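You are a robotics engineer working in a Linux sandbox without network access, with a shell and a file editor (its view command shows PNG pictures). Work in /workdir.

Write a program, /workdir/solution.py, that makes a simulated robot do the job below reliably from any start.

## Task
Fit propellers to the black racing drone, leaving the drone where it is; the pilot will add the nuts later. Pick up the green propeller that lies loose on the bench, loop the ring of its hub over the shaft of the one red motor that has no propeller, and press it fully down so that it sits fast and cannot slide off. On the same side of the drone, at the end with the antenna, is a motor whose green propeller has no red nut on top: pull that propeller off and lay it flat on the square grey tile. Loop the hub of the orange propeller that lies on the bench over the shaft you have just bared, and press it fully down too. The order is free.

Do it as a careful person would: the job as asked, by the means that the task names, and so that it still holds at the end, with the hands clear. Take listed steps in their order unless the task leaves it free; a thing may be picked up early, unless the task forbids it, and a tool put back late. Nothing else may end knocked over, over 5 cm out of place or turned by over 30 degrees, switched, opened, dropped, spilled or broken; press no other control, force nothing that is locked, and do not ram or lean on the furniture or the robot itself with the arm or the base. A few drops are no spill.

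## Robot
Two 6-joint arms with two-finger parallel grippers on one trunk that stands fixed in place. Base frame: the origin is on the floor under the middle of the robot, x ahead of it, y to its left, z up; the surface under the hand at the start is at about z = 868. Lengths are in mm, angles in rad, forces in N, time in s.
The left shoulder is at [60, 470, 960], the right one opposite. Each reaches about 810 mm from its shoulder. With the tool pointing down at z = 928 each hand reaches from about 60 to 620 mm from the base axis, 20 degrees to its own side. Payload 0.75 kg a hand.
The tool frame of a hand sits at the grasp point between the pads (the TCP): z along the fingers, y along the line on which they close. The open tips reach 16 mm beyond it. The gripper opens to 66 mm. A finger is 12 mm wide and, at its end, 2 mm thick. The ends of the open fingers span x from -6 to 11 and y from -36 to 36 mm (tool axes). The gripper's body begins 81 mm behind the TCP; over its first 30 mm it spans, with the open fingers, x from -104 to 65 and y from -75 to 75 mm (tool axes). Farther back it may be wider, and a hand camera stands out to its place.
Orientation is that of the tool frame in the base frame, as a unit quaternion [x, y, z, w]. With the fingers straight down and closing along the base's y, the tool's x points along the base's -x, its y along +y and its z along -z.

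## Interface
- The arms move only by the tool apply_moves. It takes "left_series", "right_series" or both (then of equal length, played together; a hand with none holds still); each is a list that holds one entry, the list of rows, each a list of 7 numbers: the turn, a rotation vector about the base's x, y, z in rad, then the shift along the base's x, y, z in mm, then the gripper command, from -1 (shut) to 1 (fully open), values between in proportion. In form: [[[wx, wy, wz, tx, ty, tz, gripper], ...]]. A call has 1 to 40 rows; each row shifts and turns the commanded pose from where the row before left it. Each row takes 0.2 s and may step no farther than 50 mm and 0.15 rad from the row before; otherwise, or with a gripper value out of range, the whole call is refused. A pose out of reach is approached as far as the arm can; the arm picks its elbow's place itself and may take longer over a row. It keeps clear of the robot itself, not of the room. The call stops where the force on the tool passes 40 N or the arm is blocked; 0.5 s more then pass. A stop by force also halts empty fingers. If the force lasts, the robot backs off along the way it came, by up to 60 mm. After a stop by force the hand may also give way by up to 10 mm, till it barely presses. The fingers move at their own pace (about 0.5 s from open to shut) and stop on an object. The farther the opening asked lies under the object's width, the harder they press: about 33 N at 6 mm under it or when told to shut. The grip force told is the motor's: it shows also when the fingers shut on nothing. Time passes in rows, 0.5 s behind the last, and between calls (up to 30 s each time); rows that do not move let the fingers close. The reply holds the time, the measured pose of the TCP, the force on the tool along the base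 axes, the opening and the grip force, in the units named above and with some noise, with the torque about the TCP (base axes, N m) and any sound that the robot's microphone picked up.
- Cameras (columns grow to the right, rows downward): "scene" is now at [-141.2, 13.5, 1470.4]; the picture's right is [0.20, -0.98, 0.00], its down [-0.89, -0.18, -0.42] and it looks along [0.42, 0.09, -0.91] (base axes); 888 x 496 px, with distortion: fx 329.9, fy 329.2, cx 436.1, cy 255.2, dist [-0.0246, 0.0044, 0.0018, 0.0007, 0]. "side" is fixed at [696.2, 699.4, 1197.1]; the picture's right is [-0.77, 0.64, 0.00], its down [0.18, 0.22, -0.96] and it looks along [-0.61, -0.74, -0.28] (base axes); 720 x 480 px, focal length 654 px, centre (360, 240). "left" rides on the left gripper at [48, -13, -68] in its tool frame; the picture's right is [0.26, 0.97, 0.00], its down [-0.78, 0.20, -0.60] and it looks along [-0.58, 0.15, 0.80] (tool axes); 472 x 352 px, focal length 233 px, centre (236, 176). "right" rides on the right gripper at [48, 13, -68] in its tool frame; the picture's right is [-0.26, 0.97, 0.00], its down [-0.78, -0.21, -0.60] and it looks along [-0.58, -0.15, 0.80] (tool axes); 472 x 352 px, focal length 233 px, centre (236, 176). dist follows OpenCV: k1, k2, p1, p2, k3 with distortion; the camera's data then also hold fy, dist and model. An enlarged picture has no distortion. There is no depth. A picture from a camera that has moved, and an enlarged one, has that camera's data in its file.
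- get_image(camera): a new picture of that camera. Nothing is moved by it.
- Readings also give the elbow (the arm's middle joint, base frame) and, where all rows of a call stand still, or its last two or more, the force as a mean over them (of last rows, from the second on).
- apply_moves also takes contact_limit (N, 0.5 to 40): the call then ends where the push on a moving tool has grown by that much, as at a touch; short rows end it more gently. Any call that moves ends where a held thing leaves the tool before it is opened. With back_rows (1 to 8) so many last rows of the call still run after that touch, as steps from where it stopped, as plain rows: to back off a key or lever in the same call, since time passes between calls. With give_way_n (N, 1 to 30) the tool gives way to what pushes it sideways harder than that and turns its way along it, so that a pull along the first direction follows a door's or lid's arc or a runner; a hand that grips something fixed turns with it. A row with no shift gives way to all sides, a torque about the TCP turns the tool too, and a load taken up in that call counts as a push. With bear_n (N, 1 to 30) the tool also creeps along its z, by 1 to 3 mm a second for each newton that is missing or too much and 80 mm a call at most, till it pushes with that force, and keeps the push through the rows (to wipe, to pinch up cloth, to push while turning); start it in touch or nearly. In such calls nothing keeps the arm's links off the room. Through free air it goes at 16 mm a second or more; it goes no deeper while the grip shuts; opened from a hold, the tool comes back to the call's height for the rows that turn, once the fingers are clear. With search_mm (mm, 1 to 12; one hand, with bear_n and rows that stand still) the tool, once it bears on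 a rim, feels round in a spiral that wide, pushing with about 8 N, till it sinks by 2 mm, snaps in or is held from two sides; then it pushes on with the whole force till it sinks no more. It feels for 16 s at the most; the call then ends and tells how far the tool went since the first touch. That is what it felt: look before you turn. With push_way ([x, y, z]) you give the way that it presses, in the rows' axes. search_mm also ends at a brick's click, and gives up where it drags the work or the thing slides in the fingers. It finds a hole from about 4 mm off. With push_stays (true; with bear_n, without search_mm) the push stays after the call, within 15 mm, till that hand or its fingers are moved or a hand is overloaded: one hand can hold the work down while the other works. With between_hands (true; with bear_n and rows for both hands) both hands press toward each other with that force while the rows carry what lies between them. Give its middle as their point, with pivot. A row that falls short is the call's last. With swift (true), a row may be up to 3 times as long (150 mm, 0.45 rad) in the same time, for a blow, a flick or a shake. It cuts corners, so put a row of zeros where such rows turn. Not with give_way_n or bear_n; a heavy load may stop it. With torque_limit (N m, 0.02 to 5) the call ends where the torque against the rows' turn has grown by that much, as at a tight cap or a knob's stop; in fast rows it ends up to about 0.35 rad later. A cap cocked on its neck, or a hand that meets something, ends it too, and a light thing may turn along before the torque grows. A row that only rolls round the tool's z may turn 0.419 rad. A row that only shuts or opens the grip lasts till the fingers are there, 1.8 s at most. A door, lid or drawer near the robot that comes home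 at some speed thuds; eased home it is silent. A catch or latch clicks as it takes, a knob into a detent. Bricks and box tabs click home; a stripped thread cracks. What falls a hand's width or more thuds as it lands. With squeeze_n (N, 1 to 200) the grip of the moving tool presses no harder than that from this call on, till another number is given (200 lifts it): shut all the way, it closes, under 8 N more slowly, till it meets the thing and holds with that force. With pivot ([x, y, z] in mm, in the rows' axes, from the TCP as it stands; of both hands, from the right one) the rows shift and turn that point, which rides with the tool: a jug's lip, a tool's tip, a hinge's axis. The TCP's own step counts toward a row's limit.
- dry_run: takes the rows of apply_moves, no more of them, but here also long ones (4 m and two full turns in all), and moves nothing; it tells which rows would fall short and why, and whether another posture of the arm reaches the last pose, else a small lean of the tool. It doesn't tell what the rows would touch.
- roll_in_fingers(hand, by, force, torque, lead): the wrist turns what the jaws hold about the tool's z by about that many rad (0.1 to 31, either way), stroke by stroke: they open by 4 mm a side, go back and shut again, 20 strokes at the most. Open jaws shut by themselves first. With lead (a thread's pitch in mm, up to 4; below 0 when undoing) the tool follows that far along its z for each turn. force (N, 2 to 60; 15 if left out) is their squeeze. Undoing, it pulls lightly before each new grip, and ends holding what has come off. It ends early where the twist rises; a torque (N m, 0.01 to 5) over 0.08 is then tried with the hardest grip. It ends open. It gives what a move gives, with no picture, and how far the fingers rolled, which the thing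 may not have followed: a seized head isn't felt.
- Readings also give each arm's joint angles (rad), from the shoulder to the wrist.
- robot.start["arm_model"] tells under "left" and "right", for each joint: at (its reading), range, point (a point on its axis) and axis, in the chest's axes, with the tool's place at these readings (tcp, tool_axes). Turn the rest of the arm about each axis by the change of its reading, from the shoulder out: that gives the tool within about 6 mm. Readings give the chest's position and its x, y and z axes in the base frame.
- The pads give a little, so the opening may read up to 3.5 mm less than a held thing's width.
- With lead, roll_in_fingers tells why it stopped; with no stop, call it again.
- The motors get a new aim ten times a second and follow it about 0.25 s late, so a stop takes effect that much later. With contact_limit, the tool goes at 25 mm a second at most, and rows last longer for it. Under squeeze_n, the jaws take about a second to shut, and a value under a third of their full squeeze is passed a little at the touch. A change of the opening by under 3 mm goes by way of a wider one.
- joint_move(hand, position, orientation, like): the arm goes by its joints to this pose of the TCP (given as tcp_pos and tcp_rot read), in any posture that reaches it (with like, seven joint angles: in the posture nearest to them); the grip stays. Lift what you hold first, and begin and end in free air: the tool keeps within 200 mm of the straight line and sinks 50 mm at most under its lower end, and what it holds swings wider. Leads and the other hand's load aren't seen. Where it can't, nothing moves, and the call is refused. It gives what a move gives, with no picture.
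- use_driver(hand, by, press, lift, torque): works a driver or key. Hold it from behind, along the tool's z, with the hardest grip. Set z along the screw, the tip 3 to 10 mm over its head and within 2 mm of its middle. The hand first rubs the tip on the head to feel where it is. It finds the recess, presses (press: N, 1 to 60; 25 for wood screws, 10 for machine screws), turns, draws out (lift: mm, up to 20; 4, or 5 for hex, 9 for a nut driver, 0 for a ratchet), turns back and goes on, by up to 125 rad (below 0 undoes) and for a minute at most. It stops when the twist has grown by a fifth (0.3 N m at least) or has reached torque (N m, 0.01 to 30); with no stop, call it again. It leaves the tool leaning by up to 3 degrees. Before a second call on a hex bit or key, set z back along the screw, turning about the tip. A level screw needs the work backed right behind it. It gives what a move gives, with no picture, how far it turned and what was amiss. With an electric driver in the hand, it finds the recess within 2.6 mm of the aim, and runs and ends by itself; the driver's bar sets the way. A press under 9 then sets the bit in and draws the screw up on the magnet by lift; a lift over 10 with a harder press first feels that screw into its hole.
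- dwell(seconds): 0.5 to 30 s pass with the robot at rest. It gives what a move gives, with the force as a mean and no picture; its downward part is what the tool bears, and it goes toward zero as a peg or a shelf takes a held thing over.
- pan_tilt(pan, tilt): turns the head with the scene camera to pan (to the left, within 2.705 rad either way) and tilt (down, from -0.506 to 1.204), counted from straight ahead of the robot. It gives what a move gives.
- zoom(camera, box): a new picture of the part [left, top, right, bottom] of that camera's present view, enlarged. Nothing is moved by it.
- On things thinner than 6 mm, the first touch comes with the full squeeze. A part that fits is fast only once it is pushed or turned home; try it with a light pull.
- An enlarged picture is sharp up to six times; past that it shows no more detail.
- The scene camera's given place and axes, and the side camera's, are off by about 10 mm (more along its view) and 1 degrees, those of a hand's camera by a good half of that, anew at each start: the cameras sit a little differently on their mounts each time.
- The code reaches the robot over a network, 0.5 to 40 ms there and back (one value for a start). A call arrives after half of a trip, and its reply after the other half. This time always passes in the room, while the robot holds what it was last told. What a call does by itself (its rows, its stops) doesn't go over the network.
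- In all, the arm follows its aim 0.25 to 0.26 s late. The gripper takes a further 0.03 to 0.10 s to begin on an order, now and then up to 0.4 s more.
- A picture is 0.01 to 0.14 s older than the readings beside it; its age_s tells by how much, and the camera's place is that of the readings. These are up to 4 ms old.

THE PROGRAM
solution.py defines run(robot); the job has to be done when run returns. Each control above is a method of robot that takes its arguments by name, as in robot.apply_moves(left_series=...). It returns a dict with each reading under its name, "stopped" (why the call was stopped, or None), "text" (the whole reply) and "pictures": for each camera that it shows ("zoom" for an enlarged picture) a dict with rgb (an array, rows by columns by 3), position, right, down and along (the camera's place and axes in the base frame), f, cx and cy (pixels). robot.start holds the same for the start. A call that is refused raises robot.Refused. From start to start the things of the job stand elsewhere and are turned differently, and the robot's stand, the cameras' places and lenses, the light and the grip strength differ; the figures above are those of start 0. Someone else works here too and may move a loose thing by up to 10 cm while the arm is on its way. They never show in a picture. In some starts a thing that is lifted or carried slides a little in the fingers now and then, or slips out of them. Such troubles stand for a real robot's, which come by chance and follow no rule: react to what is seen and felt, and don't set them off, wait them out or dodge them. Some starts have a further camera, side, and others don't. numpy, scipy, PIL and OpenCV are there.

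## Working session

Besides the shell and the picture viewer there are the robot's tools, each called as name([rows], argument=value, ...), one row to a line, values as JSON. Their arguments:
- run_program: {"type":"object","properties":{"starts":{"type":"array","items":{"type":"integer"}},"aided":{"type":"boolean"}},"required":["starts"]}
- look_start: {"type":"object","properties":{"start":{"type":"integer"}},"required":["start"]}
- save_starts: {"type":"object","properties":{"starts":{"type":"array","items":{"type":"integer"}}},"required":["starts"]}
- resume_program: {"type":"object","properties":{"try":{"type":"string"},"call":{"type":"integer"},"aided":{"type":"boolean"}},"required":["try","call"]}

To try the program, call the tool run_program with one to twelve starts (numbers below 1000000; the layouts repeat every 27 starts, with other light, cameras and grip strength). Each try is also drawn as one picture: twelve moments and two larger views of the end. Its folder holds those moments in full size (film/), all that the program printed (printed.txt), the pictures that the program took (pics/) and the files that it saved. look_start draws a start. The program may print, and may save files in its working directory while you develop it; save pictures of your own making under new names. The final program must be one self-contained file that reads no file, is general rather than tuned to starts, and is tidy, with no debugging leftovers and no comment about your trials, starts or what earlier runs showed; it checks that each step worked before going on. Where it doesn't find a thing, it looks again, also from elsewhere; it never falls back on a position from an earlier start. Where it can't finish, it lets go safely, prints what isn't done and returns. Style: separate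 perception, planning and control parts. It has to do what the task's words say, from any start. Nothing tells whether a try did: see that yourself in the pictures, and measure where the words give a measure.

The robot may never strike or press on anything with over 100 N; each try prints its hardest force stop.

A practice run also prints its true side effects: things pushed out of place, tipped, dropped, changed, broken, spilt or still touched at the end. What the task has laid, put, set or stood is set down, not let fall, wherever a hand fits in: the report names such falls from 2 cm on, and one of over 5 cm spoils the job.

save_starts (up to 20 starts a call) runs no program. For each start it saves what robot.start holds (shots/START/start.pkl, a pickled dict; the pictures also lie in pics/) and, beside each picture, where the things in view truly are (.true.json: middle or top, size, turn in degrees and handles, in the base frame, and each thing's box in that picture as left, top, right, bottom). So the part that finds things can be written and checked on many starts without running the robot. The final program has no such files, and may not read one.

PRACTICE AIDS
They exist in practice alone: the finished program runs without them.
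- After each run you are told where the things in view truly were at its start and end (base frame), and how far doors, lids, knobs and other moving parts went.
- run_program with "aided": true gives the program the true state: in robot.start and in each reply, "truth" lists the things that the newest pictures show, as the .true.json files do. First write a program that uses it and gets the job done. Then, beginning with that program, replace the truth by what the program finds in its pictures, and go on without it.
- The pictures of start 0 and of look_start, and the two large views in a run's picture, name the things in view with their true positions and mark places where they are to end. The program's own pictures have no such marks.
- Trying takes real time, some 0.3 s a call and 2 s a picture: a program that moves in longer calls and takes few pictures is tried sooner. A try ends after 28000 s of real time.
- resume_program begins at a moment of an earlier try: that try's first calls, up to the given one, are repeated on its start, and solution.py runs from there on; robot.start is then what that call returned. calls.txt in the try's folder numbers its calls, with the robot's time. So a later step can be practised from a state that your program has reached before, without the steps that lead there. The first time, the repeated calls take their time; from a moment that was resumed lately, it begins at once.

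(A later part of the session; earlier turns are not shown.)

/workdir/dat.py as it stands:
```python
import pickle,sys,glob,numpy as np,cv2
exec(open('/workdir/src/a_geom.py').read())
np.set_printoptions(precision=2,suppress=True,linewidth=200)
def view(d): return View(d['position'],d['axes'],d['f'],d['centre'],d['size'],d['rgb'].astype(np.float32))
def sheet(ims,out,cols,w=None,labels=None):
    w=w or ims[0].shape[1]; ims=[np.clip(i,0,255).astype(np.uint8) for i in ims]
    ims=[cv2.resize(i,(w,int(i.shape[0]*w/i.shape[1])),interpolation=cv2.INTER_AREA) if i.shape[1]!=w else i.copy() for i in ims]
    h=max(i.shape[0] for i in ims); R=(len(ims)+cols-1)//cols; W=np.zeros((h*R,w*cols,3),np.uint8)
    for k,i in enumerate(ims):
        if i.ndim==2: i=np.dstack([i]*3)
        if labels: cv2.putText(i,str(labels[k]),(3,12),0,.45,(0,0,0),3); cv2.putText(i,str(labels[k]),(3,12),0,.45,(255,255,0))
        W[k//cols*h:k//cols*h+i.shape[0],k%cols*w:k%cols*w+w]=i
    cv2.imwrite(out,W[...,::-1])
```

```bash
cd /workdir && cat fin/p4_spot* fin/p5_survey* fin/p6_plan*
```

```text
# ======================================================================
# Perception: spotting things in a wide view
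# ======================================================================

WORKSPACE = np.array([[80.0, -680.0], [760.0, 680.0]])


class PlanView:
    """What a view shows of one level, redrawn as seen from straight above."""
    STEP = 2.0

    def __init__(self, view, level):
        corners = view.on_level(np.array([(0, 0), (0, 1), (1, 0), (1, 1)]) * view.size, level)[:, :2]
        low, high = np.clip([corners.min(0), corners.max(0)], *WORKSPACE)
        ticks = [np.arange(a, b + 20, self.STEP) for a, b in zip(low, high)]
        self.points = np.stack(np.meshgrid(*ticks, [level], indexing="ij"), -1)[:, :, 0]
        pixels = view.project(self.points)
        self.seen = view.shows(pixels).astype(np.float32)
        self.rgb = sample(blur(view.rgb, 0.4 * self.STEP * view.scale(self.points.mean((0, 1)))), pixels)

    def tinted(self, tint):
        return tint(self.rgb) * self.seen

    def peaks(self, score, least, apart):
        """The cells where the score has a peak, the highest first."""
        score, found = score.copy(), []
        while score.max() > least:
            cell = np.unravel_index(score.argmax(), score.shape)
            found.append(cell)
            score[np.linalg.norm(self.points - self.points[cell], axis=-1) < apart] = -np.inf
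        return found


def spot_patches(view, level, tint, radius, least):
    """Places where a disc of this radius is filled to at least this share with the tint."""
    plan = PlanView(view, level)
    share = blur(plan.tinted(tint), 0.6 * radius / plan.STEP)
    return [Pose(plan.points[cell], np.eye(3), share[cell]) for cell in plan.peaks(share, least, 3 * radius)]


def spot_propellers(view, level, paint):
    """Three-bladed shapes of this paint, taking the undersides of their hubs to be on this level."""
    plan = PlanView(view, level + HUB_MIDDLE[2])
    tinted = plan.tinted(paint.tint)
    core = blur(tinted, 1.5)
    cells = np.argwhere(core > 0.4)
    if not len(cells):
        return []
    angles = np.radians(np.arange(0, 360, 5))
    spokes = heading(angles)[:, None, 1::-1] * np.arange(11, 52, 5)[:, None] / plan.STEP
    pixels = cells[:, None, None, ::-1] + 0.5 + spokes
    filled = (sample(tinted, pixels).sum(2) + 0.3) / (sample(plan.seen, pixels).sum(2) + 1)
    blades = ndimage.maximum_filter1d(filled, 3, mode="wrap").reshape(len(cells), 3, -1)
    gaps = np.roll(ndimage.uniform_filter1d(filled, 9, mode="wrap"), 12, 1).reshape(len(cells), 3, -1)
    match = (blades.min(1) + 2 * blades.mean(1)) / 3 - 2 * gaps.mean(1)
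    score = np.zeros_like(core)
    score[tuple(cells.T)] = match.max(1)
    score = blur(score, 1.0)
    return [Propeller(plan.points[cell] - HUB_MIDDLE, np.eye(3), score[cell], paint)
            for cell in plan.peaks(score, 0.3, 35)]


def spot_tile(view, levels):
    """The plain grey square of the tile's size that stands out best on any of these levels."""
    plans = [PlanView(view, level) for level in levels]
    return best_of(square_in(plan, angle) for plan in plans for angle in np.radians(np.arange(0, 90, 3)))


def square_in(plan, angle):
    """The best plain grey square with its sides at this angle."""
    half, length = round(TILE_SIDE / 2 / plan.STEP), 13
    shape = np.array(plan.seen.shape[::-1])
    size = int(np.hypot(*shape))
    warp = cv2.getRotationMatrix2D(((shape - 1) / 2).tolist(), -np.degrees(angle), 1)
    warp[:, 2] += (size - shape) / 2
    light = np.log(plan.rgb + 8)
    layers = np.dstack([light.mean(-1), 3 * (light[..., 0] - light[..., 2]), plan.seen, dullness(plan.rgb)])
    turned = cv2.warpAffine(layers, warp, (size, size))
    seen = cv2.erode(turned[..., 2], np.ones((3, 3)))
    sides, clutter = [], (1 - turned[..., 3]) * seen
    for across, along in ((0, 1), (1, 0)):
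        slope = np.gradient(turned[..., :2], axis=across) * seen[..., None]
        slope = ndimage.uniform_filter1d(slope - ndimage.uniform_filter1d(slope, 9, across), length, along)
        line = np.tanh((slope ** 2).sum(-1) / 0.025 ** 2) * seen
        clutter = clutter + line
        line = ndimage.gaussian_filter1d(ndimage.maximum_filter1d(line, 3, across), 1.0, across)
        line = ndimage.uniform_filter1d(line + 0.4 * (1 - seen), 2 * half - length, along)
        sides += [np.roll(line, shift, across) for shift in (-half, half)]
    clutter = ndimage.uniform_filter(clutter + 0.3 * (1 - seen), 2 * half - 10)
    score = (np.min(sides, 0) + np.mean(sides, 0)) / 2 - clutter
    row, column = np.unravel_index(score.argmax(), score.shape)
    cell = cv2.invertAffineTransform(warp) @ [column, row, 1]
    return Pose(plan.points[0, 0] + np.r_[cell[::-1], 0] * plan.STEP, turn(UP * angle), score[row, column])


def share_of(view, tint, points):
    """How much of these points shows the tint."""
    pixels = view.project(points)
    seen = view.shows(pixels)
    return float((tint(sample(view.rgb, pixels)) * seen).sum() / (seen.sum() + 1))


# ======================================================================
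# Perception: telling the things of the job apart
# ======================================================================

def apart(a, b):
    """The level distance between two poses."""
    return np.linalg.norm((a.place - b.place)[:2])


def nearest(poses, guess, within):
    return min((pose for pose in poses if apart(pose, guess) < within), key=lambda pose: apart(pose, guess),
               default=None)


def distinct(poses):
    """These poses without the poorer sightings of the same thing."""
    kept = []
    for pose in sorted(poses, key=lambda pose: -pose.quality):
        if nearest(kept, pose, 25) is None:
            kept.append(pose)
    return kept


def propellers_in(view, paint, mounted):
    """The propellers in this view that are on a motor, or else those that are not."""
    level = RIM_LEVEL + SEAT[2] if mounted else BENCH
    around_hub = revolve((9, 0), (11, -3), (13, 0), (13, -6))
    return [propeller for propeller in spot_propellers(view, level, paint)
            if (share_of(view, redness, propeller.at(around_hub)) > 0.08) == mounted]


def bare_motors_in(view):
    """Red patches of a motor's size on the motors' level that have no propeller on them."""
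    hub_top = revolve((3.5, 8), (5.5, 8), (12, 6), (20, 6))
    motors = [replace(patch, place=patch.place + 5 * UP) for patch in spot_patches(view, RIM_LEVEL - 5, redness, 13, 0.2)]
    return [motor for motor in motors
            if max(share_of(view, paint.tint, motor.at(hub_top)) for paint in (GREEN, ORANGE)) < 0.2]


def nutless_share(view, propeller):
    """How much of the hub's top is in sight, which a nut would cover."""
    hub = fit_hub(view, propeller, 8, 15, 0.0)
    return hub.quality * share_of(view, deep_greenness, hub.at(revolve((3.6, HUB_HEIGHT), (5.4, HUB_HEIGHT))))


@dataclass
class Drone:
    front: Pose             # the motor that has no propeller at first
    rear: Pose              # the motor whose propeller has no nut
    antenna: np.ndarray


def find_drone(views, zoom):
    """The two motors of the job and the antenna, or None; `zoom` gives a close view of a place."""
    propellers = distinct(found for view in views for found in propellers_in(view, GREEN, mounted=True))
    motors = distinct(found for view in views for found in bare_motors_in(view))
    antennas = [found for view in views for found in spot_patches(view, ANTENNA_LEVEL, deep_greenness, 12, 0.35)]
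    pairs = []
    for motor, propeller in itertools.product(motors, propellers):
        antenna = nearest(antennas, propeller, MOTOR_SPACING + 25)
        if abs(apart(motor, propeller) - MOTOR_SPACING) < 25 and antenna:
            bare = fit_motor(zoom(motor.place), motor, 10, 15, 0.0).quality
            nutless = nutless_share(zoom(propeller.place), propeller)
            if bare > 0.5 and nutless > 0.25:
                rear = Pose(propeller.place - SEAT, np.eye(3))
                pairs.append((bare * nutless, Drone(motor, rear, antenna.place)))
    return max(pairs, key=lambda pair: pair[0])[1] if pairs else None


def find_tile(views):
    tile = best_of(spot_tile(view, [BENCH + TILE_THICKNESS]) for view in views)
    return tile if tile.quality > 0.6 else None


def fit_tile(view):
    """The tile as measured in a hand's view, or None."""
    spotted = spot_tile(view, BENCH + TILE_THICKNESS + np.array([-9.0, 0.0, 9.0]))
    tile = refine_pose([(view, TILE_PARTS)], spotted, 0.1, 0.05, (8, 6, 4, 3, 3))
    return tile if spotted.quality > 0.32 and tile.quality > 0.55 else None


def find_bare_motor(views, guess):
    return nearest([found for view in views for found in bare_motors_in(view)], guess, 40)


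def find_propeller_for(views, paint, motor, goal=None):
    """The propeller of this paint on the motor, or else the loose one nearest its goal, and which it is."""
    mounted, loose = (distinct(found for view in views for found in propellers_in(view, paint, on_motor))
                      for on_motor in (True, False))
    on_motor = nearest(mounted, motor, 40)
    if on_motor:
        return on_motor, True
    return (nearest(loose, goal or motor, np.inf), False) if loose else None


# ======================================================================
# Planning
# ======================================================================

# The wrist leans back, so that the hand camera looks down through the hub's bore.
LEAN = np.radians(-30)
# A roll is the hand's yaw, counted from the line from its shoulder; the wrist cannot roll through zero.
LEAST_ROLL = np.radians(10)
EASY_ROLL = np.radians(22)
MOST_SKEW = np.radians(10)
MOST_TILT = np.radians(9)

READY_OPENING, HOLD_OPENING = 17.0, 9.0
GRIP_HEIGHT = 3.3                           # of the fingertips over the hub's underside
GRIP_POINT = np.array([-0.7, 0.0, 0.0])     # where their edge crosses the hub's axis
GRIPPER_BOX = np.array([[-104.0, -75.0, -250.0], [65.0, 75.0, -97.0]])
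ANTENNA_CLEARANCE = 32.0

HOVER_LEVEL = BENCH + 115.0
LOW_CARRY_LEVEL = RIM_LEVEL + 55.0
HIGH_CARRY_LEVEL = BENCH + 112.0


def at_level(place, level):
    return np.r_[place[:2], level]


def yaw_of(hand):
    return bearing(hand.axes[:, 1]) + np.pi / 2


def roll_of(chain, hand):
    return wrap(yaw_of(hand) - bearing(hand.place - chain.shoulder))


def easy_pose(chain, place, side):
    """The hand at this place, rolled a little to the side +1 or -1."""
    return Pose(place, tool_axes(bearing(place - chain.shoulder) + side * EASY_ROLL, LEAN))


def hover_pose(chain, place, level, side, back, aside=0.0):
    """The hand above and behind a place, from where its camera sees that place clear of the fingers."""
    hand = easy_pose(chain, at_level(place, level), side)
    return replace(hand, place=hand.place - back * heading(yaw_of(hand)) + aside * hand.axes[:, 1])


def parking_pose(chain, side, outward=0.0):
    """The hand high up and out of the head camera's view of the work."""
    inward = -np.sign(chain.shoulder[1])
    return easy_pose(chain, chain.shoulder + [270, inward * (170 - outward), 160], side)


def spare_reach(chain, hand):
    return chain.spare_reach(hand.at(-FINGERTIPS), hand.axes)


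def reach_margin(chain, places):
    return min(spare_reach(chain, easy_pose(chain, place, 1)) for place in places)


def grip_pose(propeller, yaw, height):
    """The hand about the hub, at this yaw in the propeller's frame and this height over its underside."""
    axes = tool_axes(yaw, LEAN)
    return propeller.carry(Pose(height * UP - axes @ GRIP_POINT, axes))


def choose_grip(chain, propeller, antenna, side=0):
    """The yaw, in the propeller's frame, that puts the fingers between the blades with the arm most at ease."""
    options = []
    for gap in (np.arange(3) + 0.5) * BLADE_SPACING + propeller.sense * BLADE_SWEEP:
        for skew in np.linspace(-MOST_SKEW, MOST_SKEW, 21):
            hand = grip_pose(propeller, gap + skew, GRIP_HEIGHT)
            roll, obstacle = roll_of(chain, hand), hand.local(antenna)
            roll = roll * side if side else abs(roll)
            clearance = np.linalg.norm(obstacle - np.clip(obstacle, *GRIPPER_BOX))
            if roll > LEAST_ROLL and clearance > ANTENNA_CLEARANCE and spare_reach(chain, hand) > 10:
                options.append((roll + 8 * abs(skew), gap + skew))
    if not options:
        raise Trouble(f"no grip on the {propeller.paint.name} propeller can be reached")
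    return min(options)[1]


def grip_error(held):
    """Where the fingertips' edge crosses a hub in the hand's frame: off along and across them, and too high."""
    height = -held.place[2] / held.axis[2]
    return np.r_[held.at(height * UP)[:2] - GRIP_POINT[:2], height - GRIP_HEIGHT]


def sits_well(held):
    along, _, high = grip_error(held)
    return abs(along) < 4.0 and high < 3.2 and angle_between(held.axis, tool_axes(0.0, LEAN)[2]) < MOST_TILT


def front_gap(held):
    """In the hand's frame, the way out from the hub between the two blades on the camera's side."""
    gaps = heading((np.arange(3) + 0.5) * BLADE_SPACING - held.sense * BLADE_SWEEP) @ held.axes.T
    return gaps[np.argmax(gaps[:, 0])]


def delivery_pose(hand, held, place, axis):
    """The hand, turned a little so that the hub that it holds lies at this place and along this axis."""
    tilt = rotvec_of(turn_between(hand.axes @ held.axis, axis))
    axes = turn(tilt / max(1.0, np.linalg.norm(tilt) / MOST_TILT)) @ hand.axes
    return Pose(place - axes @ held.place, axes)


def path_rows(chain, start, goal, pace):
    """Turns and shifts of the TCP that take the hand along a straight line, rolling the way that it can."""
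    yaw = roll_of(chain, goal) % (2 * np.pi) - roll_of(chain, start) % (2 * np.pi)
    yaw += wrap(bearing(goal.place - chain.shoulder) - bearing(start.place - chain.shoulder))
    if abs(wrap(yaw)) < 0.3 and abs(roll_of(chain, start)) < LEAST_ROLL:
        yaw = wrap(yaw)
    rest = rotvec_of(start.axes.T @ turn(-yaw * UP) @ goal.axes)
    length = np.linalg.norm(goal.place - start.place)
    count = int(max(length / pace, (abs(yaw) + np.linalg.norm(rest)) / 0.13)) + 1
    poses = [Pose(start.place + share * (goal.place - start.place),
                  turn(share * yaw * UP) @ start.axes @ turn(share * rest))
             for share in np.r_[np.arange(count), count - 0.3, count] / count]
    return [np.r_[rotvec_of(b.axes @ a.axes.T), b.at(-FINGERTIPS) - a.at(-FINGERTIPS)]
            for a, b in zip(poses, poses[1:])]
```

```bash
cd /workdir && cat fin/p7_control* fin/p9_job* fin/z_dev.py
```

```text
# ======================================================================
# Control
# ======================================================================

class Rig:
    """The robot, with its newest readings."""

    def __init__(self, robot):
        self.robot, self.readings = robot, robot.start
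        self.head = self.outlook = None
        self.snapped = False        # a hub was heard to snap on, and not to pop off again
        self.arms = [Arm(self, name) for name in ("left", "right")]

    def call(self, name, **arguments):
        try:
            reply = getattr(self.robot, name)(**arguments)
        except self.robot.Refused as refusal:
            raise Trouble(f"{name} was refused: {refusal}") from None
        if "left_tcp_pos" in reply:
            self.readings = reply
        for sound in re.findall(r"\b(snap|pop)\b", " ".join(re.findall(r"heard:.*", reply["text"]))):
            self.snapped = sound == "snap"
        return reply

    def zoom(self, name, camera, point, times):
        half = camera.size / times / 2
        middle = np.clip(camera.project(point), half, camera.size - half)
        box = np.r_[middle - half, middle + half].tolist()
        return View.of(self.call("zoom", camera=name, box=box)["pictures"]["zoom"])

    def turn_head(self, pan, tilt):
        if self.outlook != (pan, tilt):
            self.call("pan_tilt", pan=pan, tilt=tilt)
            self.head = View.of(self.call("get_image", camera="scene")["pictures"]["scene"])
            self.outlook = (pan, tilt)

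    def look(self, point, times=6.0):
        return self.zoom("scene", self.head, point, times)


class Arm:
    """One arm with its gripper and its camera."""

    # The joints are springs (N m / rad) that stick until their aim leads them by the dead band (rad).
    STIFFNESS = np.array([130.0, 150.0, 330.0, 25.0, 110.0, 20.0])
    IDLE_TORQUE = np.array([0.0, 0.8, 0.25, 0.0, 0.0, 0.0])
    DEAD_BAND = np.array([3.0, 19.0, 6.0, 5.0, 3.5, 4.0]) * 1e-3
    YIELD = np.array([0.4, 0.0, 0.4, 0.0, 0.4, 0.0])

    def __init__(self, rig, name):
        self.rig, self.name = rig, name
        start = rig.readings
        self.chain = Chain(start["arm_model"][name], start["chest position"], start["chest axes"])
        self.lens = View.of(start["pictures"][name])
        self.mount = self.hand.relate(Pose(self.lens.position, self.lens.axes))
        self.opening = FULL_OPENING
        self.side = np.sign(self.chain.shoulder[1])     # the way that the wrist is rolled
        self.calibrated = False
        self.held = None        # the propeller between the fingers, in the hand's frame

    def reading(self, key):
        return np.array(self.rig.readings[f"{self.name}_{key}"], float)

    @property
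    def hand(self):
        axes = Rotation.from_quat(self.reading("tcp_rot")).as_matrix()
        return Pose(self.reading("tcp_pos") + axes @ FINGERTIPS, axes)

    @property
    def width(self):
        return float(self.reading("width"))

    @property
    def squeezes(self):
        return self.reading("finger_force") > 3.0

    @property
    def load(self):
        """The held propeller in the base frame."""
        return self.hand.carry(self.held)

    def joint_state(self):
        """The Jacobian, and the torque that the joints feel from outside or from their friction."""
        _, axes, jacobian = self.chain.forward(self.reading("joint angles")[self.chain.used])
        at_wrist = jacobian[:3] + np.cross(jacobian[3:].T, -self.chain.hand_length * axes[:, 2]).T
        return jacobian, at_wrist.T @ self.reading("wrist_force") / 1000 + jacobian[3:].T @ self.reading("wrist_torque")

    def picture(self, point, times):
        """An enlarged picture, placed by the hand's pose and the camera's mount."""
        mount = self.hand.carry(self.mount)
        view = self.rig.zoom(self.name, replace(self.lens, position=mount.place, axes=mount.axes), point, times)
        mount = self.hand.carry(self.mount)
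        return replace(view, position=mount.place, axes=mount.axes)

    def look(self, point, times):
        """An enlarged picture without what the fingers hide."""
        view = self.picture(point, times)
        return view.behind(self.hand.at(body) for body in finger_bodies(self.width, 70))

    def calibrate(self):
        """Finds how the camera truly sits against the fingers; they must stand against something light."""
        sights = []
        for opening, times in ((FULL_OPENING, 1.7), (READY_OPENING, 4.0)):
            self.grip(opening)
            view = self.picture(self.hand.place, times)
            sights += [replace(view, position=self.mount.place, axes=self.mount.axes), self.width]
        fingers = fit_fingers(*sights)
        if fingers.quality > 0.55:
            self.mount = replace(self.mount, place=self.mount.place - fingers.place)
            self.calibrated = True

    def play(self, steps):
        grip = 2 * self.opening / FULL_OPENING - 1
        rows = [[*map(float, step), grip] for step in steps]
        for first in range(0, len(rows), 40):
            stopped = self.rig.call("apply_moves", **{f"{self.name}_series": [rows[first:first + 40]]})["stopped"]
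            if stopped:
                raise Trouble(f"the {self.name} arm was stopped: {stopped}")

    def grip(self, opening):
        self.opening = opening
        self.play([np.zeros(6)] * 3)

    def travel(self, goal, pace=30.0):
        self.play(path_rows(self.chain, self.hand, goal, pace))

    def rise_to(self, level):
        if self.hand.place[2] < level - 5:
            self.travel(replace(self.hand, place=at_level(self.hand.place, level)), 20.0)

    def park(self, outward=0.0):
        goal = parking_pose(self.chain, self.side, outward)
        if np.linalg.norm(goal.place - self.hand.place) > 30 or abs(wrap(yaw_of(goal) - yaw_of(self.hand))) > 0.2:
            self.rise_to(HOVER_LEVEL + 60)
            self.travel(goal)

    def nudge(self, shift):
        """A short move, with the command made longer by what the joints' friction will swallow."""
        jacobian, torque = self.joint_state()
        lead = np.clip((self.IDLE_TORQUE - torque) / self.STIFFNESS, -self.DEAD_BAND, self.DEAD_BAND)
        lead *= [0.5, 1, 1, 0.5, 1, 0.5]
        inverse, band = np.linalg.pinv(jacobian)[:, :3], self.DEAD_BAND * (1 - self.YIELD)
        command = np.zeros(3)
        for _ in range(300):
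            aim = lead + inverse @ command
            miss = shift - jacobian[:3] @ (aim - np.clip(aim, -band, band))
            if np.linalg.norm(miss) < 0.1:
                break
            command += 0.3 * miss
        count = max(4, int(np.linalg.norm(command) / 5))
        self.play([np.r_[0, 0, 0, command] / count] * count + [np.zeros(6)] * 2)

    def settle(self, target, point, across, along, tries):
        """Nudges a point of the hand's frame to the target, to within `across` level and `along` upright."""
        for _ in range(tries):
            miss = target - self.hand.at(point)
            if np.linalg.norm(miss[:2]) < across and abs(miss[2]) < along:
                break
            self.nudge(miss)


class Creep:
    """Moves a hand by tenths of a millimetre: inside their dead band the joints creep smoothly to their aim."""
    TIMES = np.array([18.0, 35.0, 8.0, 15.0, 8.0, 15.0])
    BAND = np.array([3.0, 15.0, 5.0, 4.5, 3.0, 3.0]) * 1e-3
    RESTS = 8

    def __init__(self, arm):
        self.arm = arm
        self.lead = self.felt_lead()
        self.gain = 1 - np.exp(-(0.2 * self.RESTS + 0.7) / self.TIMES)

    def felt_lead(self):
        return np.clip(-self.arm.joint_state()[1] / Arm.STIFFNESS, -self.BAND, self.BAND)

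    def step(self, shift):
        jacobian = self.arm.joint_state()[0]
        inverse, linear = np.linalg.pinv(jacobian)[:, :3], jacobian[:3]

        def cost(command):
            lead = self.lead + inverse @ command
            excess = lead - np.clip(lead, -0.7 * self.BAND, 0.7 * self.BAND)
            return np.r_[(linear @ (self.gain * lead) - shift) * [1, 1, 0.35], 2 * excess / self.BAND, 0.02 * command]

        command = np.round(optimize.least_squares(cost, np.zeros(3)).x, 1)
        before, lead = self.arm.reading("tcp_pos"), self.lead + inverse @ command
        self.arm.play([np.r_[0, 0, 0, command]] + [np.zeros(6)] * self.RESTS)
        moved = self.arm.reading("tcp_pos") - before
        doubt = np.diag((self.gain * self.BAND) ** 2)
        surprise = doubt @ linear.T @ np.linalg.solve(linear @ doubt @ linear.T + 0.01 * np.eye(3),
                                                      moved - linear @ (self.gain * lead))
        lead = lead - self.gain * lead - surprise
        if np.linalg.norm(moved) < 1:
            lead += 0.125 * surprise / self.gain
        self.lead = 0.7 * lead + 0.3 * self.felt_lead()


# ======================================================================
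# The job
# ======================================================================

class Job:
    """Each step first looks whether it is done, and tells so; if it is not, it works at it once."""
    TRIES = 5
    # Pan and tilt of the head, and how far the parked hands make way.
    OUTLOOKS = ((0.0, 0.9, 0.0), (0.25, 1.0, 120.0), (-0.25, 0.8, -60.0))
    SURVEYED = np.array([[370.0, 250.0, BENCH], [370.0, -250.0, BENCH]])

    def __init__(self, robot):
        self.rig = Rig(robot)
        self.drone = self.tile = None
        self.rest = None        # where the propeller in hand can be put back
        self.fast = set()

    def survey(self, what, find):
        """What `find` makes of the head camera's views, from one outlook after another."""
        for pan, tilt, outward in self.OUTLOOKS:
            for arm in self.rig.arms:
                arm.park(outward)
            self.rig.turn_head(pan, tilt)
            found = find([self.rig.look(point, 2.4) for point in self.SURVEYED])
            if found:
                return found
        raise Trouble(f"{what} is not to be seen")

    def arm_for(self, *things):
        places = [thing.place for thing in things]
        arm = max(self.rig.arms, key=lambda arm: reach_margin(arm.chain, places))
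        if reach_margin(arm.chain, places) < -30:
            raise Trouble("neither hand reaches both the propeller and its place")
        return arm

    def take(self, arm, guess, mounted):
        propeller = find_propeller(arm, guess, mounted)
        self.rest = None if mounted else propeller
        grasp(arm, propeller, self.drone.antenna + (propeller.place - guess.place if mounted else 0))

    def fit(self, paint, motor):
        """The propeller of this paint is to sit fast on this motor."""
        guess, mounted = self.survey(f"the {paint.name} propeller", lambda views: find_propeller_for(views, paint, motor))
        if mounted and paint in self.fast:
            return True
        if not mounted:
            self.survey("a bare motor for it", lambda views: find_bare_motor(views, motor))
            self.rig.snapped = False
        self.fast.discard(paint)
        arm = self.arm_for(guess, motor)
        ready_hand(arm, guess.place)
        self.take(arm, guess, mounted)
        if mounted:
            shaft = Pose(arm.load.at(-SEAT), arm.load.axes)
        else:
            lift(arm, LOW_CARRY_LEVEL)
            shaft = put_on_shaft(arm, motor)
            self.rest = None
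        press_home(arm, shaft)
        let_go(arm)
        if self.rig.snapped:
            self.fast.add(paint)
        return False

    def strip(self):
        """The propeller of the rear motor is to lie on the tile."""
        self.tile = self.survey("the tile", lambda views: find_tile(views) or self.tile)
        guess, mounted = self.survey("the propeller without a nut",
                                     lambda views: find_propeller_for(views, GREEN, self.drone.rear, self.tile))
        if not mounted and apart(guess, self.tile) < 22:
            return True
        arm = self.arm_for(guess, self.tile)
        ready_hand(arm, self.tile.place)
        self.take(arm, guess, mounted)
        if mounted:
            pull_off(arm)
        self.rest = self.tile
        lift(arm, HIGH_CARRY_LEVEL)
        set_down(arm, find_tile_below(arm, self.tile).place)
        return False

    def recover(self):
        """Leaves what a hand still holds in a safe place, and opens the hands."""
        for arm in self.rig.arms:
            if arm.held and self.rest:
                with contextlib.suppress(Trouble):
                    put_back(arm, self.rest)
            with contextlib.suppress(Trouble):
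                release(arm)

    def attempt(self, step):
        """Works at the step until it is seen to be done; gives what stood in the way, or None."""
        reason = "it does not stay as it was left"
        for _ in range(self.TRIES):
            try:
                if step():
                    return None
            except Trouble as trouble:
                reason = str(trouble)
                self.recover()
        return reason

    def find_drone(self):
        self.drone = self.survey("the drone", lambda views: find_drone(views, self.rig.look))
        return True

    def run(self):
        reason = self.attempt(self.find_drone)
        if reason:
            print(f"Nothing is done: {reason}.")
            return
        steps = {"fitting the green propeller": lambda: self.fit(GREEN, self.drone.front),
                 "laying the rear propeller on the tile": self.strip,
                 "fitting the orange propeller": lambda: self.fit(ORANGE, self.drone.rear)}
        for _ in range(2):
            reasons = {name: self.attempt(step) for name, step in steps.items()}
        with contextlib.suppress(Trouble):
            for arm in self.rig.arms:
                arm.park()
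        for name, reason in reasons.items():
            print(f"Not done: {name}, as {reason}." if reason else f"Done: {name}.")


def run(robot):
    Job(robot).run()


# ---------------------------------------------------------------- dev hooks
import pickle, traceback, time as _time
np.set_printoptions(precision=2, suppress=True, linewidth=220)
SHOTS = []; _N = [0]; _RIG = [None]
def _png(a): return cv2.imencode('.png', np.ascontiguousarray(a))[1].tobytes()
_LOG = []
def _say(*a): _LOG.append(' '.join(map(str, ('#%d' % _N[0], *a))))
def _keep(name, v, marks=(), **extra):
    im = np.clip(v.rgb * (.6 + .4 * v.clear[..., None]), 0, 255).astype(np.uint8)
    for p in marks: cv2.circle(im, tuple(np.round((np.clip(p, -99, 2000) - .5) * 16).astype(int).tolist()), 12, (0, 0, 255), -1, cv2.LINE_AA, 4)
    SHOTS.append(('%d %s' % (_N[0], name), im, dict(position=v.position, axes=v.axes, f=v.f, centre=v.centre, size=v.size, rgb=_png(v.rgb.astype(np.uint8)), clear=_png(v.clear), **extra)))
def _dump():
    pickle.dump({f'{k} {n}': d for k, (n, _, d) in enumerate(SHOTS)}, open('data.pkl', 'wb'))
    w, h, c, r = 315, 235, 6, 4
    for s in range(0, len(SHOTS), c * r):
        W = np.zeros((h * r, w * c, 3), np.uint8)
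        for k, (n, i, _) in enumerate(SHOTS[s:s + c * r]):
            f = min(w / i.shape[1], h / i.shape[0]); i = cv2.resize(i, None, fx=f, fy=f, interpolation=cv2.INTER_AREA)[:h, :w].copy()
            cv2.putText(i, f'{s+k}: {n}', (3, 14), 0, .45, (0, 0, 0), 3); cv2.putText(i, f'{s+k}: {n}', (3, 14), 0, .45, (255, 255, 0))
            W[k // c * h:k // c * h + i.shape[0], k % c * w:k % c * w + i.shape[1]] = i
        cv2.imwrite(f'sheet{s//(c*r)}.jpg', W[:h * (-(-len(SHOTS[s:s + c * r]) // c)), :, ::-1], [1, 88])
def _ps(p): return 'None' if p is None else '%s tilt %s q %.2f' % (p.place, np.degrees(p.axis[:2]).round(1), p.quality)
def _marks(v, parts, p): return np.vstack([outline(v, part, p, 6)[1] for part in parts])
def _pd(p): return dict(place=p.place, pax=p.axes, q=p.quality, paint=getattr(getattr(p, 'paint', None), 'name', None), sense=getattr(p, 'sense', 0))
def _wrap(owner, name, after=None, before=None):
    old = owner[name] if isinstance(owner, dict) else getattr(owner, name)
    def new(*a, **k):
        if before: before(*a, **k)
        r = old(*a, **k)
        if after: after(r, *a, **k)
        return r
    owner.__setitem__(name, new) if isinstance(owner, dict) else setattr(owner, name, new)
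G = globals()
def _called(r, rig, name, **k):
    _N[0] += 1; _RIG[0] = rig
    if r.get('stopped'): _say('STOP', r['stopped'][:70])
    for l in r.get('text', '').splitlines():
        if 'heard' in l: _say(l)
    t = r.get('truth') or []
    if isinstance(t, dict): t = t.get('things', [])
    for x in t: _TRUTH[x['name']] = np.array(x['centre'])
_TRUTH = {}
_wrap(Rig, 'call', _called)
_wrap(Rig, 'look', lambda r, rig, p, times=6: times < 3 and _keep('scene', r))
_wrap(G, 'fit_hub', lambda r, v, g, *a: (_say('  hub', _ps(r)), _keep('hub %.2f' % r.quality, v, _marks(v, hub_parts(r.paint), r), guess=_pd(g), args=a, **_pd(r))))
_wrap(G, 'fit_motor', lambda r, v, g, *a: (_say('  motor', _ps(r)), _keep('motor %.2f' % r.quality, v, _marks(v, BELL_PARTS + SHAFT_PARTS, r), guess=_pd(g), args=a, **_pd(r))))
def _bell(r, v, g, *a):
    if traceback.extract_stack()[-3].name != 'fit_motor': _say('  bell', _ps(r)); _keep('bell %.2f' % r.quality, v, _marks(v, BELL_PARTS, r), guess=_pd(g), args=a, **_pd(r))
_wrap(G, 'fit_bell', _bell)
_wrap(G, 'fit_shaft_top', lambda r, v, g, *a: _say('  ring moved', r.place - g.place, 'q %.2f' % r.quality))
_wrap(G, 'fit_blades', lambda r, v, g: (_say('  blades %.1f sense %d q %.2f' % (np.degrees(bearing(r.axes[:, 0])), r.sense, r.quality)), _keep('blades', v, v.project(np.vstack(propeller_bodies(r)[1:])), **_pd(r))))
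_wrap(G, 'fit_fingers', lambda r, a, wa, b, wb: (_say('  fingers', r.place, 'q %.2f' % r.quality, wa, wb), _keep('fingers', a, a.project(np.vstack(finger_bodies(wa, 12)) + r.place), width=wa), _keep('fingers', b, b.project(np.vstack(finger_bodies(wb, 12)) + r.place), width=wb)))
def _spotted(kind):
    def f(r, v, *a, **k):
        _say('  ' + kind, [getattr(x, 'name', x) for x in a], k, ' '.join('(%.0f,%.0f %.2f)' % (*p.place[:2], p.quality) for p in r))
        if v.size[0] < 600: _keep(kind, v, [v.project(p.place) for p in r])
    return f
_wrap(G, 'propellers_in', _spotted('props')); _wrap(G, 'bare_motors_in', _spotted('bare'))
_wrap(G, 'spot_tile', lambda r, v, l: (_say('  tile spot', _ps(r)), v.size[0] < 600 and _keep('tile', v, v.project(r.at(TILE_PARTS[0].points)), **_pd(r))))
_wrap(G, 'fit_tile', lambda r, *a: _say('  tile', _ps(r)))
_wrap(G, 'see_load', lambda r, arm: _say('  load err', grip_error(arm.held), 'tilt', np.degrees(np.arcsin(arm.held.axis[:2])).round(1), 'w', arm.width, arm.reading('finger_force')))
_wrap(G, 'choose_grip', lambda r, chain, p, *a: _say('  roll %.0f' % np.degrees(roll_of(chain, grip_pose(p, r, 3)))))
_wrap(G, 'sink_round_hub', lambda r, arm, p: _say('  SUNK', grip_error(arm.hand.relate(r))))
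_wrap(Creep, 'step', lambda r, c, s: traceback.extract_stack()[-3].name == 'sink_round_hub' and _say('    creep', s.round(1), 'z %.1f' % c.arm.hand.place[2]))
_wrap(G, 'offset_from_shaft', lambda r, arm, m: traceback.extract_stack()[-3].name == 'loop_over_shaft' and _say('    beside', r[0][:2], 'above %.1f' % r[1]))
_wrap(Arm, 'travel', lambda r, arm, goal, *a: _say('  travel', arm.name, goal.place.round(), 'miss', (arm.hand.place - goal.place).round(1), 'rot %.1f' % np.degrees(np.linalg.norm(rotvec_of(arm.hand.axes @ goal.axes.T)))))
_B = [0]
_wrap(Arm, 'nudge', lambda r, arm, s: _say('    nudge', s.round(1), 'got', (arm.hand.place - _B[0]).round(1), 'F', arm.reading('wrist_force')), lambda arm, s: _B.__setitem__(0, arm.hand.place))
_wrap(Arm, 'grip', lambda r, arm, o: _say('  grip', o, arm.width, arm.reading('finger_force')))
for _n in ('grasp', 'sink_round_hub', 'lift', 'let_go', 'find_motor', 'approach_shaft', 'loop_over_shaft', 'press_home', 'pull_off', 'find_tile_below', 'set_down', 'find_propeller'):
    _wrap(G, _n, None, lambda *a, n=_n, **k: _say(n.upper(), 't=%.0f' % _RIG[0].readings['time_s'], *(['%s %s' % (k[:14], v) for k, v in _TRUTH.items() if 'propeller' in k and 'right' not in k or 'left motor' in k])))
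_wrap(Trouble, '__init__', lambda r, s, *a: _say('TROUBLE', str(a[0])[:60]))
_run = run
def run(robot):
    try: _run(robot)
    except Exception: print(traceback.format_exc()[-700:])
    finally:
        _dump(); print('END t=%.0f calls %d cpu %.0f' % (_RIG[0].readings['time_s'], _N[0], _time.process_time())); open('log.txt', 'w').write('\n'.join(_LOG) + '\n'); print(*[l for l in _LOG if any(w in l for w in ('TROUBLE', 'heard', 'STOP'))][:14], sep='; ')
```

```bash
cd /workdir && cat fin/p8_skills*; cat show.py fv.py
```

```text
# ======================================================================
# Skills: looking and moving with one hand
# ======================================================================

# How far behind and beside a thing the hand hovers to look for it.
CALIBRATION_LOOKOUTS = ((-20, 0), (20, 40), (-50, -40), (20, -40))
PROPELLER_LOOKOUTS = ((45, 0), (120, 30), (-20, -30), (45, 70), (45, -70))
MOTOR_LOOKOUTS = ((45, 0), (60, 30), (60, -30), (20, 0))
TILE_LOOKOUTS = ((70, 15), (75, 50), (110, 0), (65, -45), (20, 30))


def ready_hand(arm, place):
    """Brings the hand over a light, clear place and calibrates its camera there, once."""
    for back, aside in CALIBRATION_LOOKOUTS:
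        if not arm.calibrated:
            arm.travel(hover_pose(arm.chain, place, HOVER_LEVEL, arm.side, back, aside))
            arm.calibrate()
    if not arm.calibrated:
        raise Trouble(f"the {arm.name} camera does not make out the fingers")


def see_hub(arm, guess, reach=4.0, depth=6.0, times=5.0):
    hub = fit_hub(arm.look(guess.at(HUB_MIDDLE), times), guess, reach, depth, 0.08)
    if hub.quality < 0.45:
        raise Trouble(f"the {guess.paint.name} hub is not where it was")
    return hub


def see_blades(view, hub):
    propeller = fit_blades(view, hub)
    return propeller if propeller.quality > 0.3 else hub


def see_load(arm):
    """Measures anew how the hub sits between the fingers; gives the view."""
    view = arm.look(arm.load.at(HUB_MIDDLE), 5.0)
    hub = fit_hub(view, arm.load, 3, 3, 0.1)
    if hub.quality < 0.62:
        hub = best_of([hub, fit_hub(view, fit_hub(view, arm.load, 7, 8, 0.3), 2, 2, 0.3)])
    if hub.quality < 0.4 or not arm.squeezes:
        raise Trouble(f"the {hub.paint.name} propeller has left the fingers")
    arm.held = arm.hand.relate(hub)
    return view


def look_past_load(arm):
    """The hand camera's whole view without what the held propeller hides."""
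    see_load(arm)
    view = arm.look(arm.load.place, 1.05)
    arm.held = arm.hand.relate(see_blades(view, arm.load))
    return view.behind(propeller_bodies(arm.load))


def find_propeller(arm, guess, mounted):
    """Looks down for the propeller near the guess and measures it."""
    for back, aside in PROPELLER_LOOKOUTS:
        arm.travel(hover_pose(arm.chain, guess.place, HOVER_LEVEL, arm.side, back, aside))
        spotted = nearest(propellers_in(arm.look(guess.place, 1.05), guess.paint, mounted), guess,
                          60 if mounted else 150)
        if spotted is None:
            continue
        hub = fit_hub(arm.look(spotted.at(HUB_MIDDLE), 5.0), spotted, 7, 25, 0.08)
        propeller = fit_blades(arm.look(hub.place, 1.9), hub)
        if hub.quality > 0.45 and propeller.quality > 0.3:
            return propeller
    raise Trouble(f"the {arm.name} camera does not find the {guess.paint.name} propeller")


def come_over(arm, propeller, antenna):
    """Brings the open fingers just above the hub, turned to fit between the blades; gives it as last seen."""
    yaw = choose_grip(arm.chain, propeller, antenna)
    side = np.sign(roll_of(arm.chain, grip_pose(propeller, yaw, GRIP_HEIGHT)))
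    if side != arm.side:
        arm.park()
        arm.side = side
        arm.park()
        arm.travel(grip_pose(propeller, yaw, 100))
    arm.travel(grip_pose(propeller, yaw, 45), 15.0)
    propeller = see_hub(arm, propeller, 14, 12, 3.5)
    propeller = see_blades(arm.look(propeller.place, 1.5), propeller)
    arm.travel(grip_pose(propeller, choose_grip(arm.chain, propeller, antenna, arm.side), 26), 8.0)
    for height, across, along in ((18, 1.5, 2.5), (9.5, 1.5, 1.2)):
        propeller = see_hub(arm, propeller, 6)
        arm.settle(propeller.at(height * UP), GRIP_POINT, across, along, 2)
    return propeller


def sink_round_hub(arm, propeller):
    """Creeps down until the fingertips are deep enough or rest on the blades; gives the propeller as last seen."""
    creep, levels = Creep(arm), []
    for cycle in range(60):
        if cycle % 5 == 0:
            propeller = see_hub(arm, propeller, 3)
        offset = propeller.local(arm.hand.at(GRIP_POINT))
        miss = np.linalg.norm(offset[:2])
        sinking = miss < 1.2 or offset[2] > HUB_HEIGHT + 1
        if sinking:
            levels.append(arm.hand.place[2])
        resting = len(levels) > 8 and levels[-8] - levels[-1] < 0.4
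        if resting or offset[2] < GRIP_HEIGHT + 0.5 and (miss < 0.9 or cycle > 12):
            break
        creep.step(propeller.axes @ np.r_[-0.6 * offset[:2], -0.45 * sinking])
    propeller = see_hub(arm, propeller, 3)
    if grip_error(arm.hand.relate(propeller))[2] > 1.0:
        arm.nudge(propeller.at(GRIP_HEIGHT * UP) - arm.hand.at(GRIP_POINT))
        propeller = see_hub(arm, propeller, 3)
    return propeller


def grasp(arm, propeller, antenna):
    """Takes the propeller by its hub."""
    for leeway in (1.4, 1.8, 2.4):
        propeller = sink_round_hub(arm, come_over(arm, propeller, antenna))
        along, across, high = grip_error(arm.hand.relate(propeller))
        if abs(along) < 2.0 and abs(across) < 2.4 and high < leeway:
            arm.grip(HOLD_OPENING)
            arm.held = arm.hand.relate(propeller)
            see_load(arm)
            if sits_well(arm.held) and grip_error(arm.held)[2] < leeway + 0.2:
                return
            propeller = let_go(arm)
        else:
            arm.nudge(20 * propeller.axis)
    raise Trouble(f"the fingers do not get down round the {propeller.paint.name} hub")


def lift(arm, level):
    """Lifts the held propeller off what it lies on."""
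    arm.nudge(10 * UP)
    see_load(arm)
    arm.rise_to(level)


def let_go(arm):
    """Opens the fingers and draws them up clear of the hub and the shaft; gives where the propeller was left."""
    propeller = arm.load
    arm.grip(READY_OPENING + 1.0)
    arm.held = None
    for height in (9, 24):
        arm.nudge(propeller.at(height * UP) - arm.hand.at(GRIP_POINT))
    return propeller


def see_motor_from(arm, guess, height, back, reach):
    """Holds the hub this high over the motor and this far behind it, and measures the motor."""
    hand = easy_pose(arm.chain, guess.place, arm.side)
    place = guess.at(height * UP) - back * hand.axes @ front_gap(arm.held)
    arm.travel(delivery_pose(hand, arm.held, place, guess.axis), 10.0 if reach > 10 else 5.0)
    see_load(arm)
    view = arm.look(guess.at(HUB_MIDDLE), 3.0 if reach > 10 else 3.5).behind(propeller_bodies(arm.load))
    motor = fit_motor(view, guess, reach, reach, 0.06)
    dot = fit_shaft_top(view, motor, 1.5)
    return replace(dot, quality=motor.quality) if dot.quality > 0.6 else motor


def find_motor(arm, guess):
    """Carries the propeller to the bare motor near the guess and measures that motor."""
    for back, aside in MOTOR_LOOKOUTS:
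        arm.travel(hover_pose(arm.chain, guess.place, LOW_CARRY_LEVEL + 5, arm.side, back, aside))
        spotted = nearest(bare_motors_in(look_past_load(arm)), guess, 60)
        if spotted:
            motor = see_motor_from(arm, spotted, 46, 26, 15)
            if motor.quality > 0.45:
                return motor
    raise Trouble(f"the {arm.name} camera does not find the bare motor")


def offset_from_shaft(arm, motor):
    """How far the held hub is beside the shaft's end, as a vector, and how far above it."""
    offset = arm.load.place - motor.at(SHAFT_TOP)
    above = offset @ motor.axis
    return offset - above * motor.axis, above


def approach_shaft(arm, motor):
    """Lines the held hub up a little above the shaft; gives the motor as last seen."""
    for height, back in ((38, 22), (28, 18)):
        motor = see_motor_from(arm, motor, height, back, 6)
    if motor.quality < 0.4:
        raise Trouble("the bare motor is not made out")
    arm.settle(motor.at(SHAFT_TOP + 9 * UP), arm.held.place, 1.2, 2.0, 3)
    arm.settle(motor.at(SHAFT_TOP + 4.5 * UP), arm.held.place, 1.2, 1.2, 2)
    return motor


def loop_over_shaft(arm, motor):
    """Creeps down until the shaft is well inside the bore; gives the motor as last seen, or None."""
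    creep = Creep(arm)
    for cycle in range(90):
        if cycle % 3 == 0:
            motor = best_of([replace(motor, quality=0.4), fit_shaft_top(see_load(arm), motor, 2.0)])
        beside, above = offset_from_shaft(arm, motor)
        miss = np.linalg.norm(beside)
        if not sits_well(arm.held) or (above < -1.5 and miss > 1.5):
            break
        if above < -3.0 and cycle % 3 == 0 and miss < 0.8:
            return motor
        sinking = miss < 0.25 or above > 2.5 + miss or above < -1.0
        creep.step(-0.7 * beside - 0.45 * sinking * motor.axis)
    return None


def put_on_shaft(arm, guess):
    """Carries the held propeller to the motor near the guess and loops it over the shaft; gives that motor."""
    motor = find_motor(arm, guess)
    for _ in range(3):
        if not sits_well(arm.held):
            break
        looped = loop_over_shaft(arm, approach_shaft(arm, motor))
        if looped:
            return looped
        arm.nudge(14 * UP)
        see_load(arm)
    raise Trouble(f"the {arm.held.paint.name} hub does not go over the shaft")


def slide_along(arm, motor, step):
    """Moves the held hub along the shaft."""
    beside, _ = offset_from_shaft(arm, motor)
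    arm.nudge(step * motor.axis - beside)


def press_home(arm, motor):
    """Presses the hub down the shaft until it snaps on, and a little more."""
    for _ in range(14):
        snapped = arm.rig.snapped
        to_go = motor.local(arm.load.place)[2] - SEAT[2]
        slide_along(arm, motor, -1.5 if snapped else -2.5)
        if snapped or to_go < -4.0:
            break


def pull_off(arm):
    """Draws the held propeller straight up off its shaft."""
    motor = Pose(arm.load.at(-SEAT), arm.load.axes)
    arm.rig.snapped = True
    for _ in range(12):
        if offset_from_shaft(arm, motor)[1] > 5:
            break
        slide_along(arm, motor, 3.5)
    if arm.rig.snapped:
        view = see_load(arm).behind(propeller_bodies(arm.load))
        bell = fit_bell(view, replace(motor, place=motor.at(10 * UP)), 6, 14, 0.05)
        if bell.quality > 0.4 and offset_from_shaft(arm, bell)[1] < -3:
            arm.settle(motor.at(SEAT), arm.held.place, 1.0, 1.0, 4)
            let_go(arm)
            raise Trouble("the propeller does not come off its shaft")


def find_tile_below(arm, guess):
    """Carries the propeller to the tile near the guess and measures that tile."""
    for back, aside in TILE_LOOKOUTS:
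        arm.travel(hover_pose(arm.chain, guess.place, HIGH_CARRY_LEVEL + 15, arm.side, back, aside))
        tile = fit_tile(look_past_load(arm))
        if tile and apart(tile, guess) < 150:
            return tile
    raise Trouble(f"the {arm.name} camera does not find the tile")


def set_down(arm, place):
    """Lowers the held propeller from straight above until its hub rests on this place, and lets go."""
    hand = easy_pose(arm.chain, place, arm.side)
    arm.travel(delivery_pose(hand, arm.held, at_level(place, max(arm.load.place[2], place[2] + 45)), UP), 15.0)
    arm.travel(delivery_pose(hand, arm.held, place + 30 * UP, UP), 10.0)
    see_load(arm)
    arm.settle(place + 14 * UP, arm.held.place, 2.0, 2.0, 2)
    levels, pushes = [arm.hand.place[2]], []
    for _ in range(16):
        arm.nudge(-2.5 * UP)
        levels.append(arm.hand.place[2])
        pushes.append(arm.reading("wrist_force")[2])
        bears = levels[-2] - levels[-1] < 0.8 and pushes[-1] > np.median(pushes) + 4
        if bears or len(levels) > 3 and levels[-4] - levels[-1] < 1.2:
            let_go(arm)
            return
    raise Trouble("the propeller touches nothing where it should lie")


def put_back(arm, spot):
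    """Lays the held propeller down at a spot that is known to be free."""
    see_load(arm)
    arm.nudge(14 * UP)
    level = HIGH_CARRY_LEVEL if apart(arm.load, spot) > 40 else spot.place[2] + 50
    arm.rise_to(level)
    arm.travel(easy_pose(arm.chain, at_level(spot.place, level), arm.side))
    set_down(arm, spot.place)


def release(arm):
    """Opens a hand that is still shut and draws it up."""
    if arm.opening < READY_OPENING:
        arm.held = None
        arm.grip(READY_OPENING + 1.0)
        arm.nudge(15 * UP)
import sys
from fv import *
run=sys.argv[1]; D=load(run); want=sys.argv[2].split(','); cols=int(sys.argv[3]) if len(sys.argv)>3 else 4; gain=float(sys.argv[4]) if len(sys.argv)>4 else 1.2
def ok(k):
    n=int(k.split()[1])
    for w in want:
        w,_,kind=w.partition(':'); a,_,b=w.partition('-')
        if int(a)<=n<=int(b or a) and kind in k: return True
ks=[k for k in D if ok(k)]; ims=[]
for k in ks:
    d=D[k]; v=view(d); im=(np.clip(v.rgb*gain,0,255)*(.75+.25*v.clear[...,None])).astype(np.uint8); M=[]
    if 'place' in d:
        r=Pose(d['place'],d['pax']); paint=dict(green=GREEN,orange=ORANGE).get(d['paint'])
        parts=hub_parts(paint) if 'hub' in k else BELL_PARTS+SHAFT_PARTS if 'motor' in k else BELL_PARTS if 'bell' in k else TILE_PARTS if 'tile' in k else []
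        M=[p for part in parts for p in outline(v,part,r,8)[1]]
        if 'blades' in k: M=v.project(np.vstack(propeller_bodies(Propeller(r.place,r.axes,0,paint,d['sense']))[1:]))
    for p in M: cv2.circle(im,tuple(np.round((p-.5)*16).astype(int).tolist()),14,(0,0,255),-1,cv2.LINE_AA,4)
    ims.append(im)
sheet(ims,'v/a.jpg',cols,472 if cols>2 else 888,labels=[k.split(' ',1)[1] for k in ks])
import pickle,sys,glob,json,time,numpy as np,cv2
from dat import sheet
for f in sorted(glob.glob('/workdir/fin/p*.py')): exec(open(f).read())
np.set_printoptions(precision=2,suppress=True,linewidth=200)
def view(d):
    rgb=d['rgb'] if not isinstance(d['rgb'],bytes) else cv2.imdecode(np.frombuffer(d['rgb'],np.uint8),1)
    clear=d.get('clear'); clear=np.pad(np.ones(np.array(rgb.shape[:2])-6,np.uint8),3) if clear is None else cv2.imdecode(np.frombuffer(clear,np.uint8),0)
    return View(d['position'],d['axes'],d['f'],d['centre'],d['size'],rgb.astype(np.float32),clear)
def load(r): return pickle.load(open(f'/workdir/runs/{r}/data.pkl','rb'))
```

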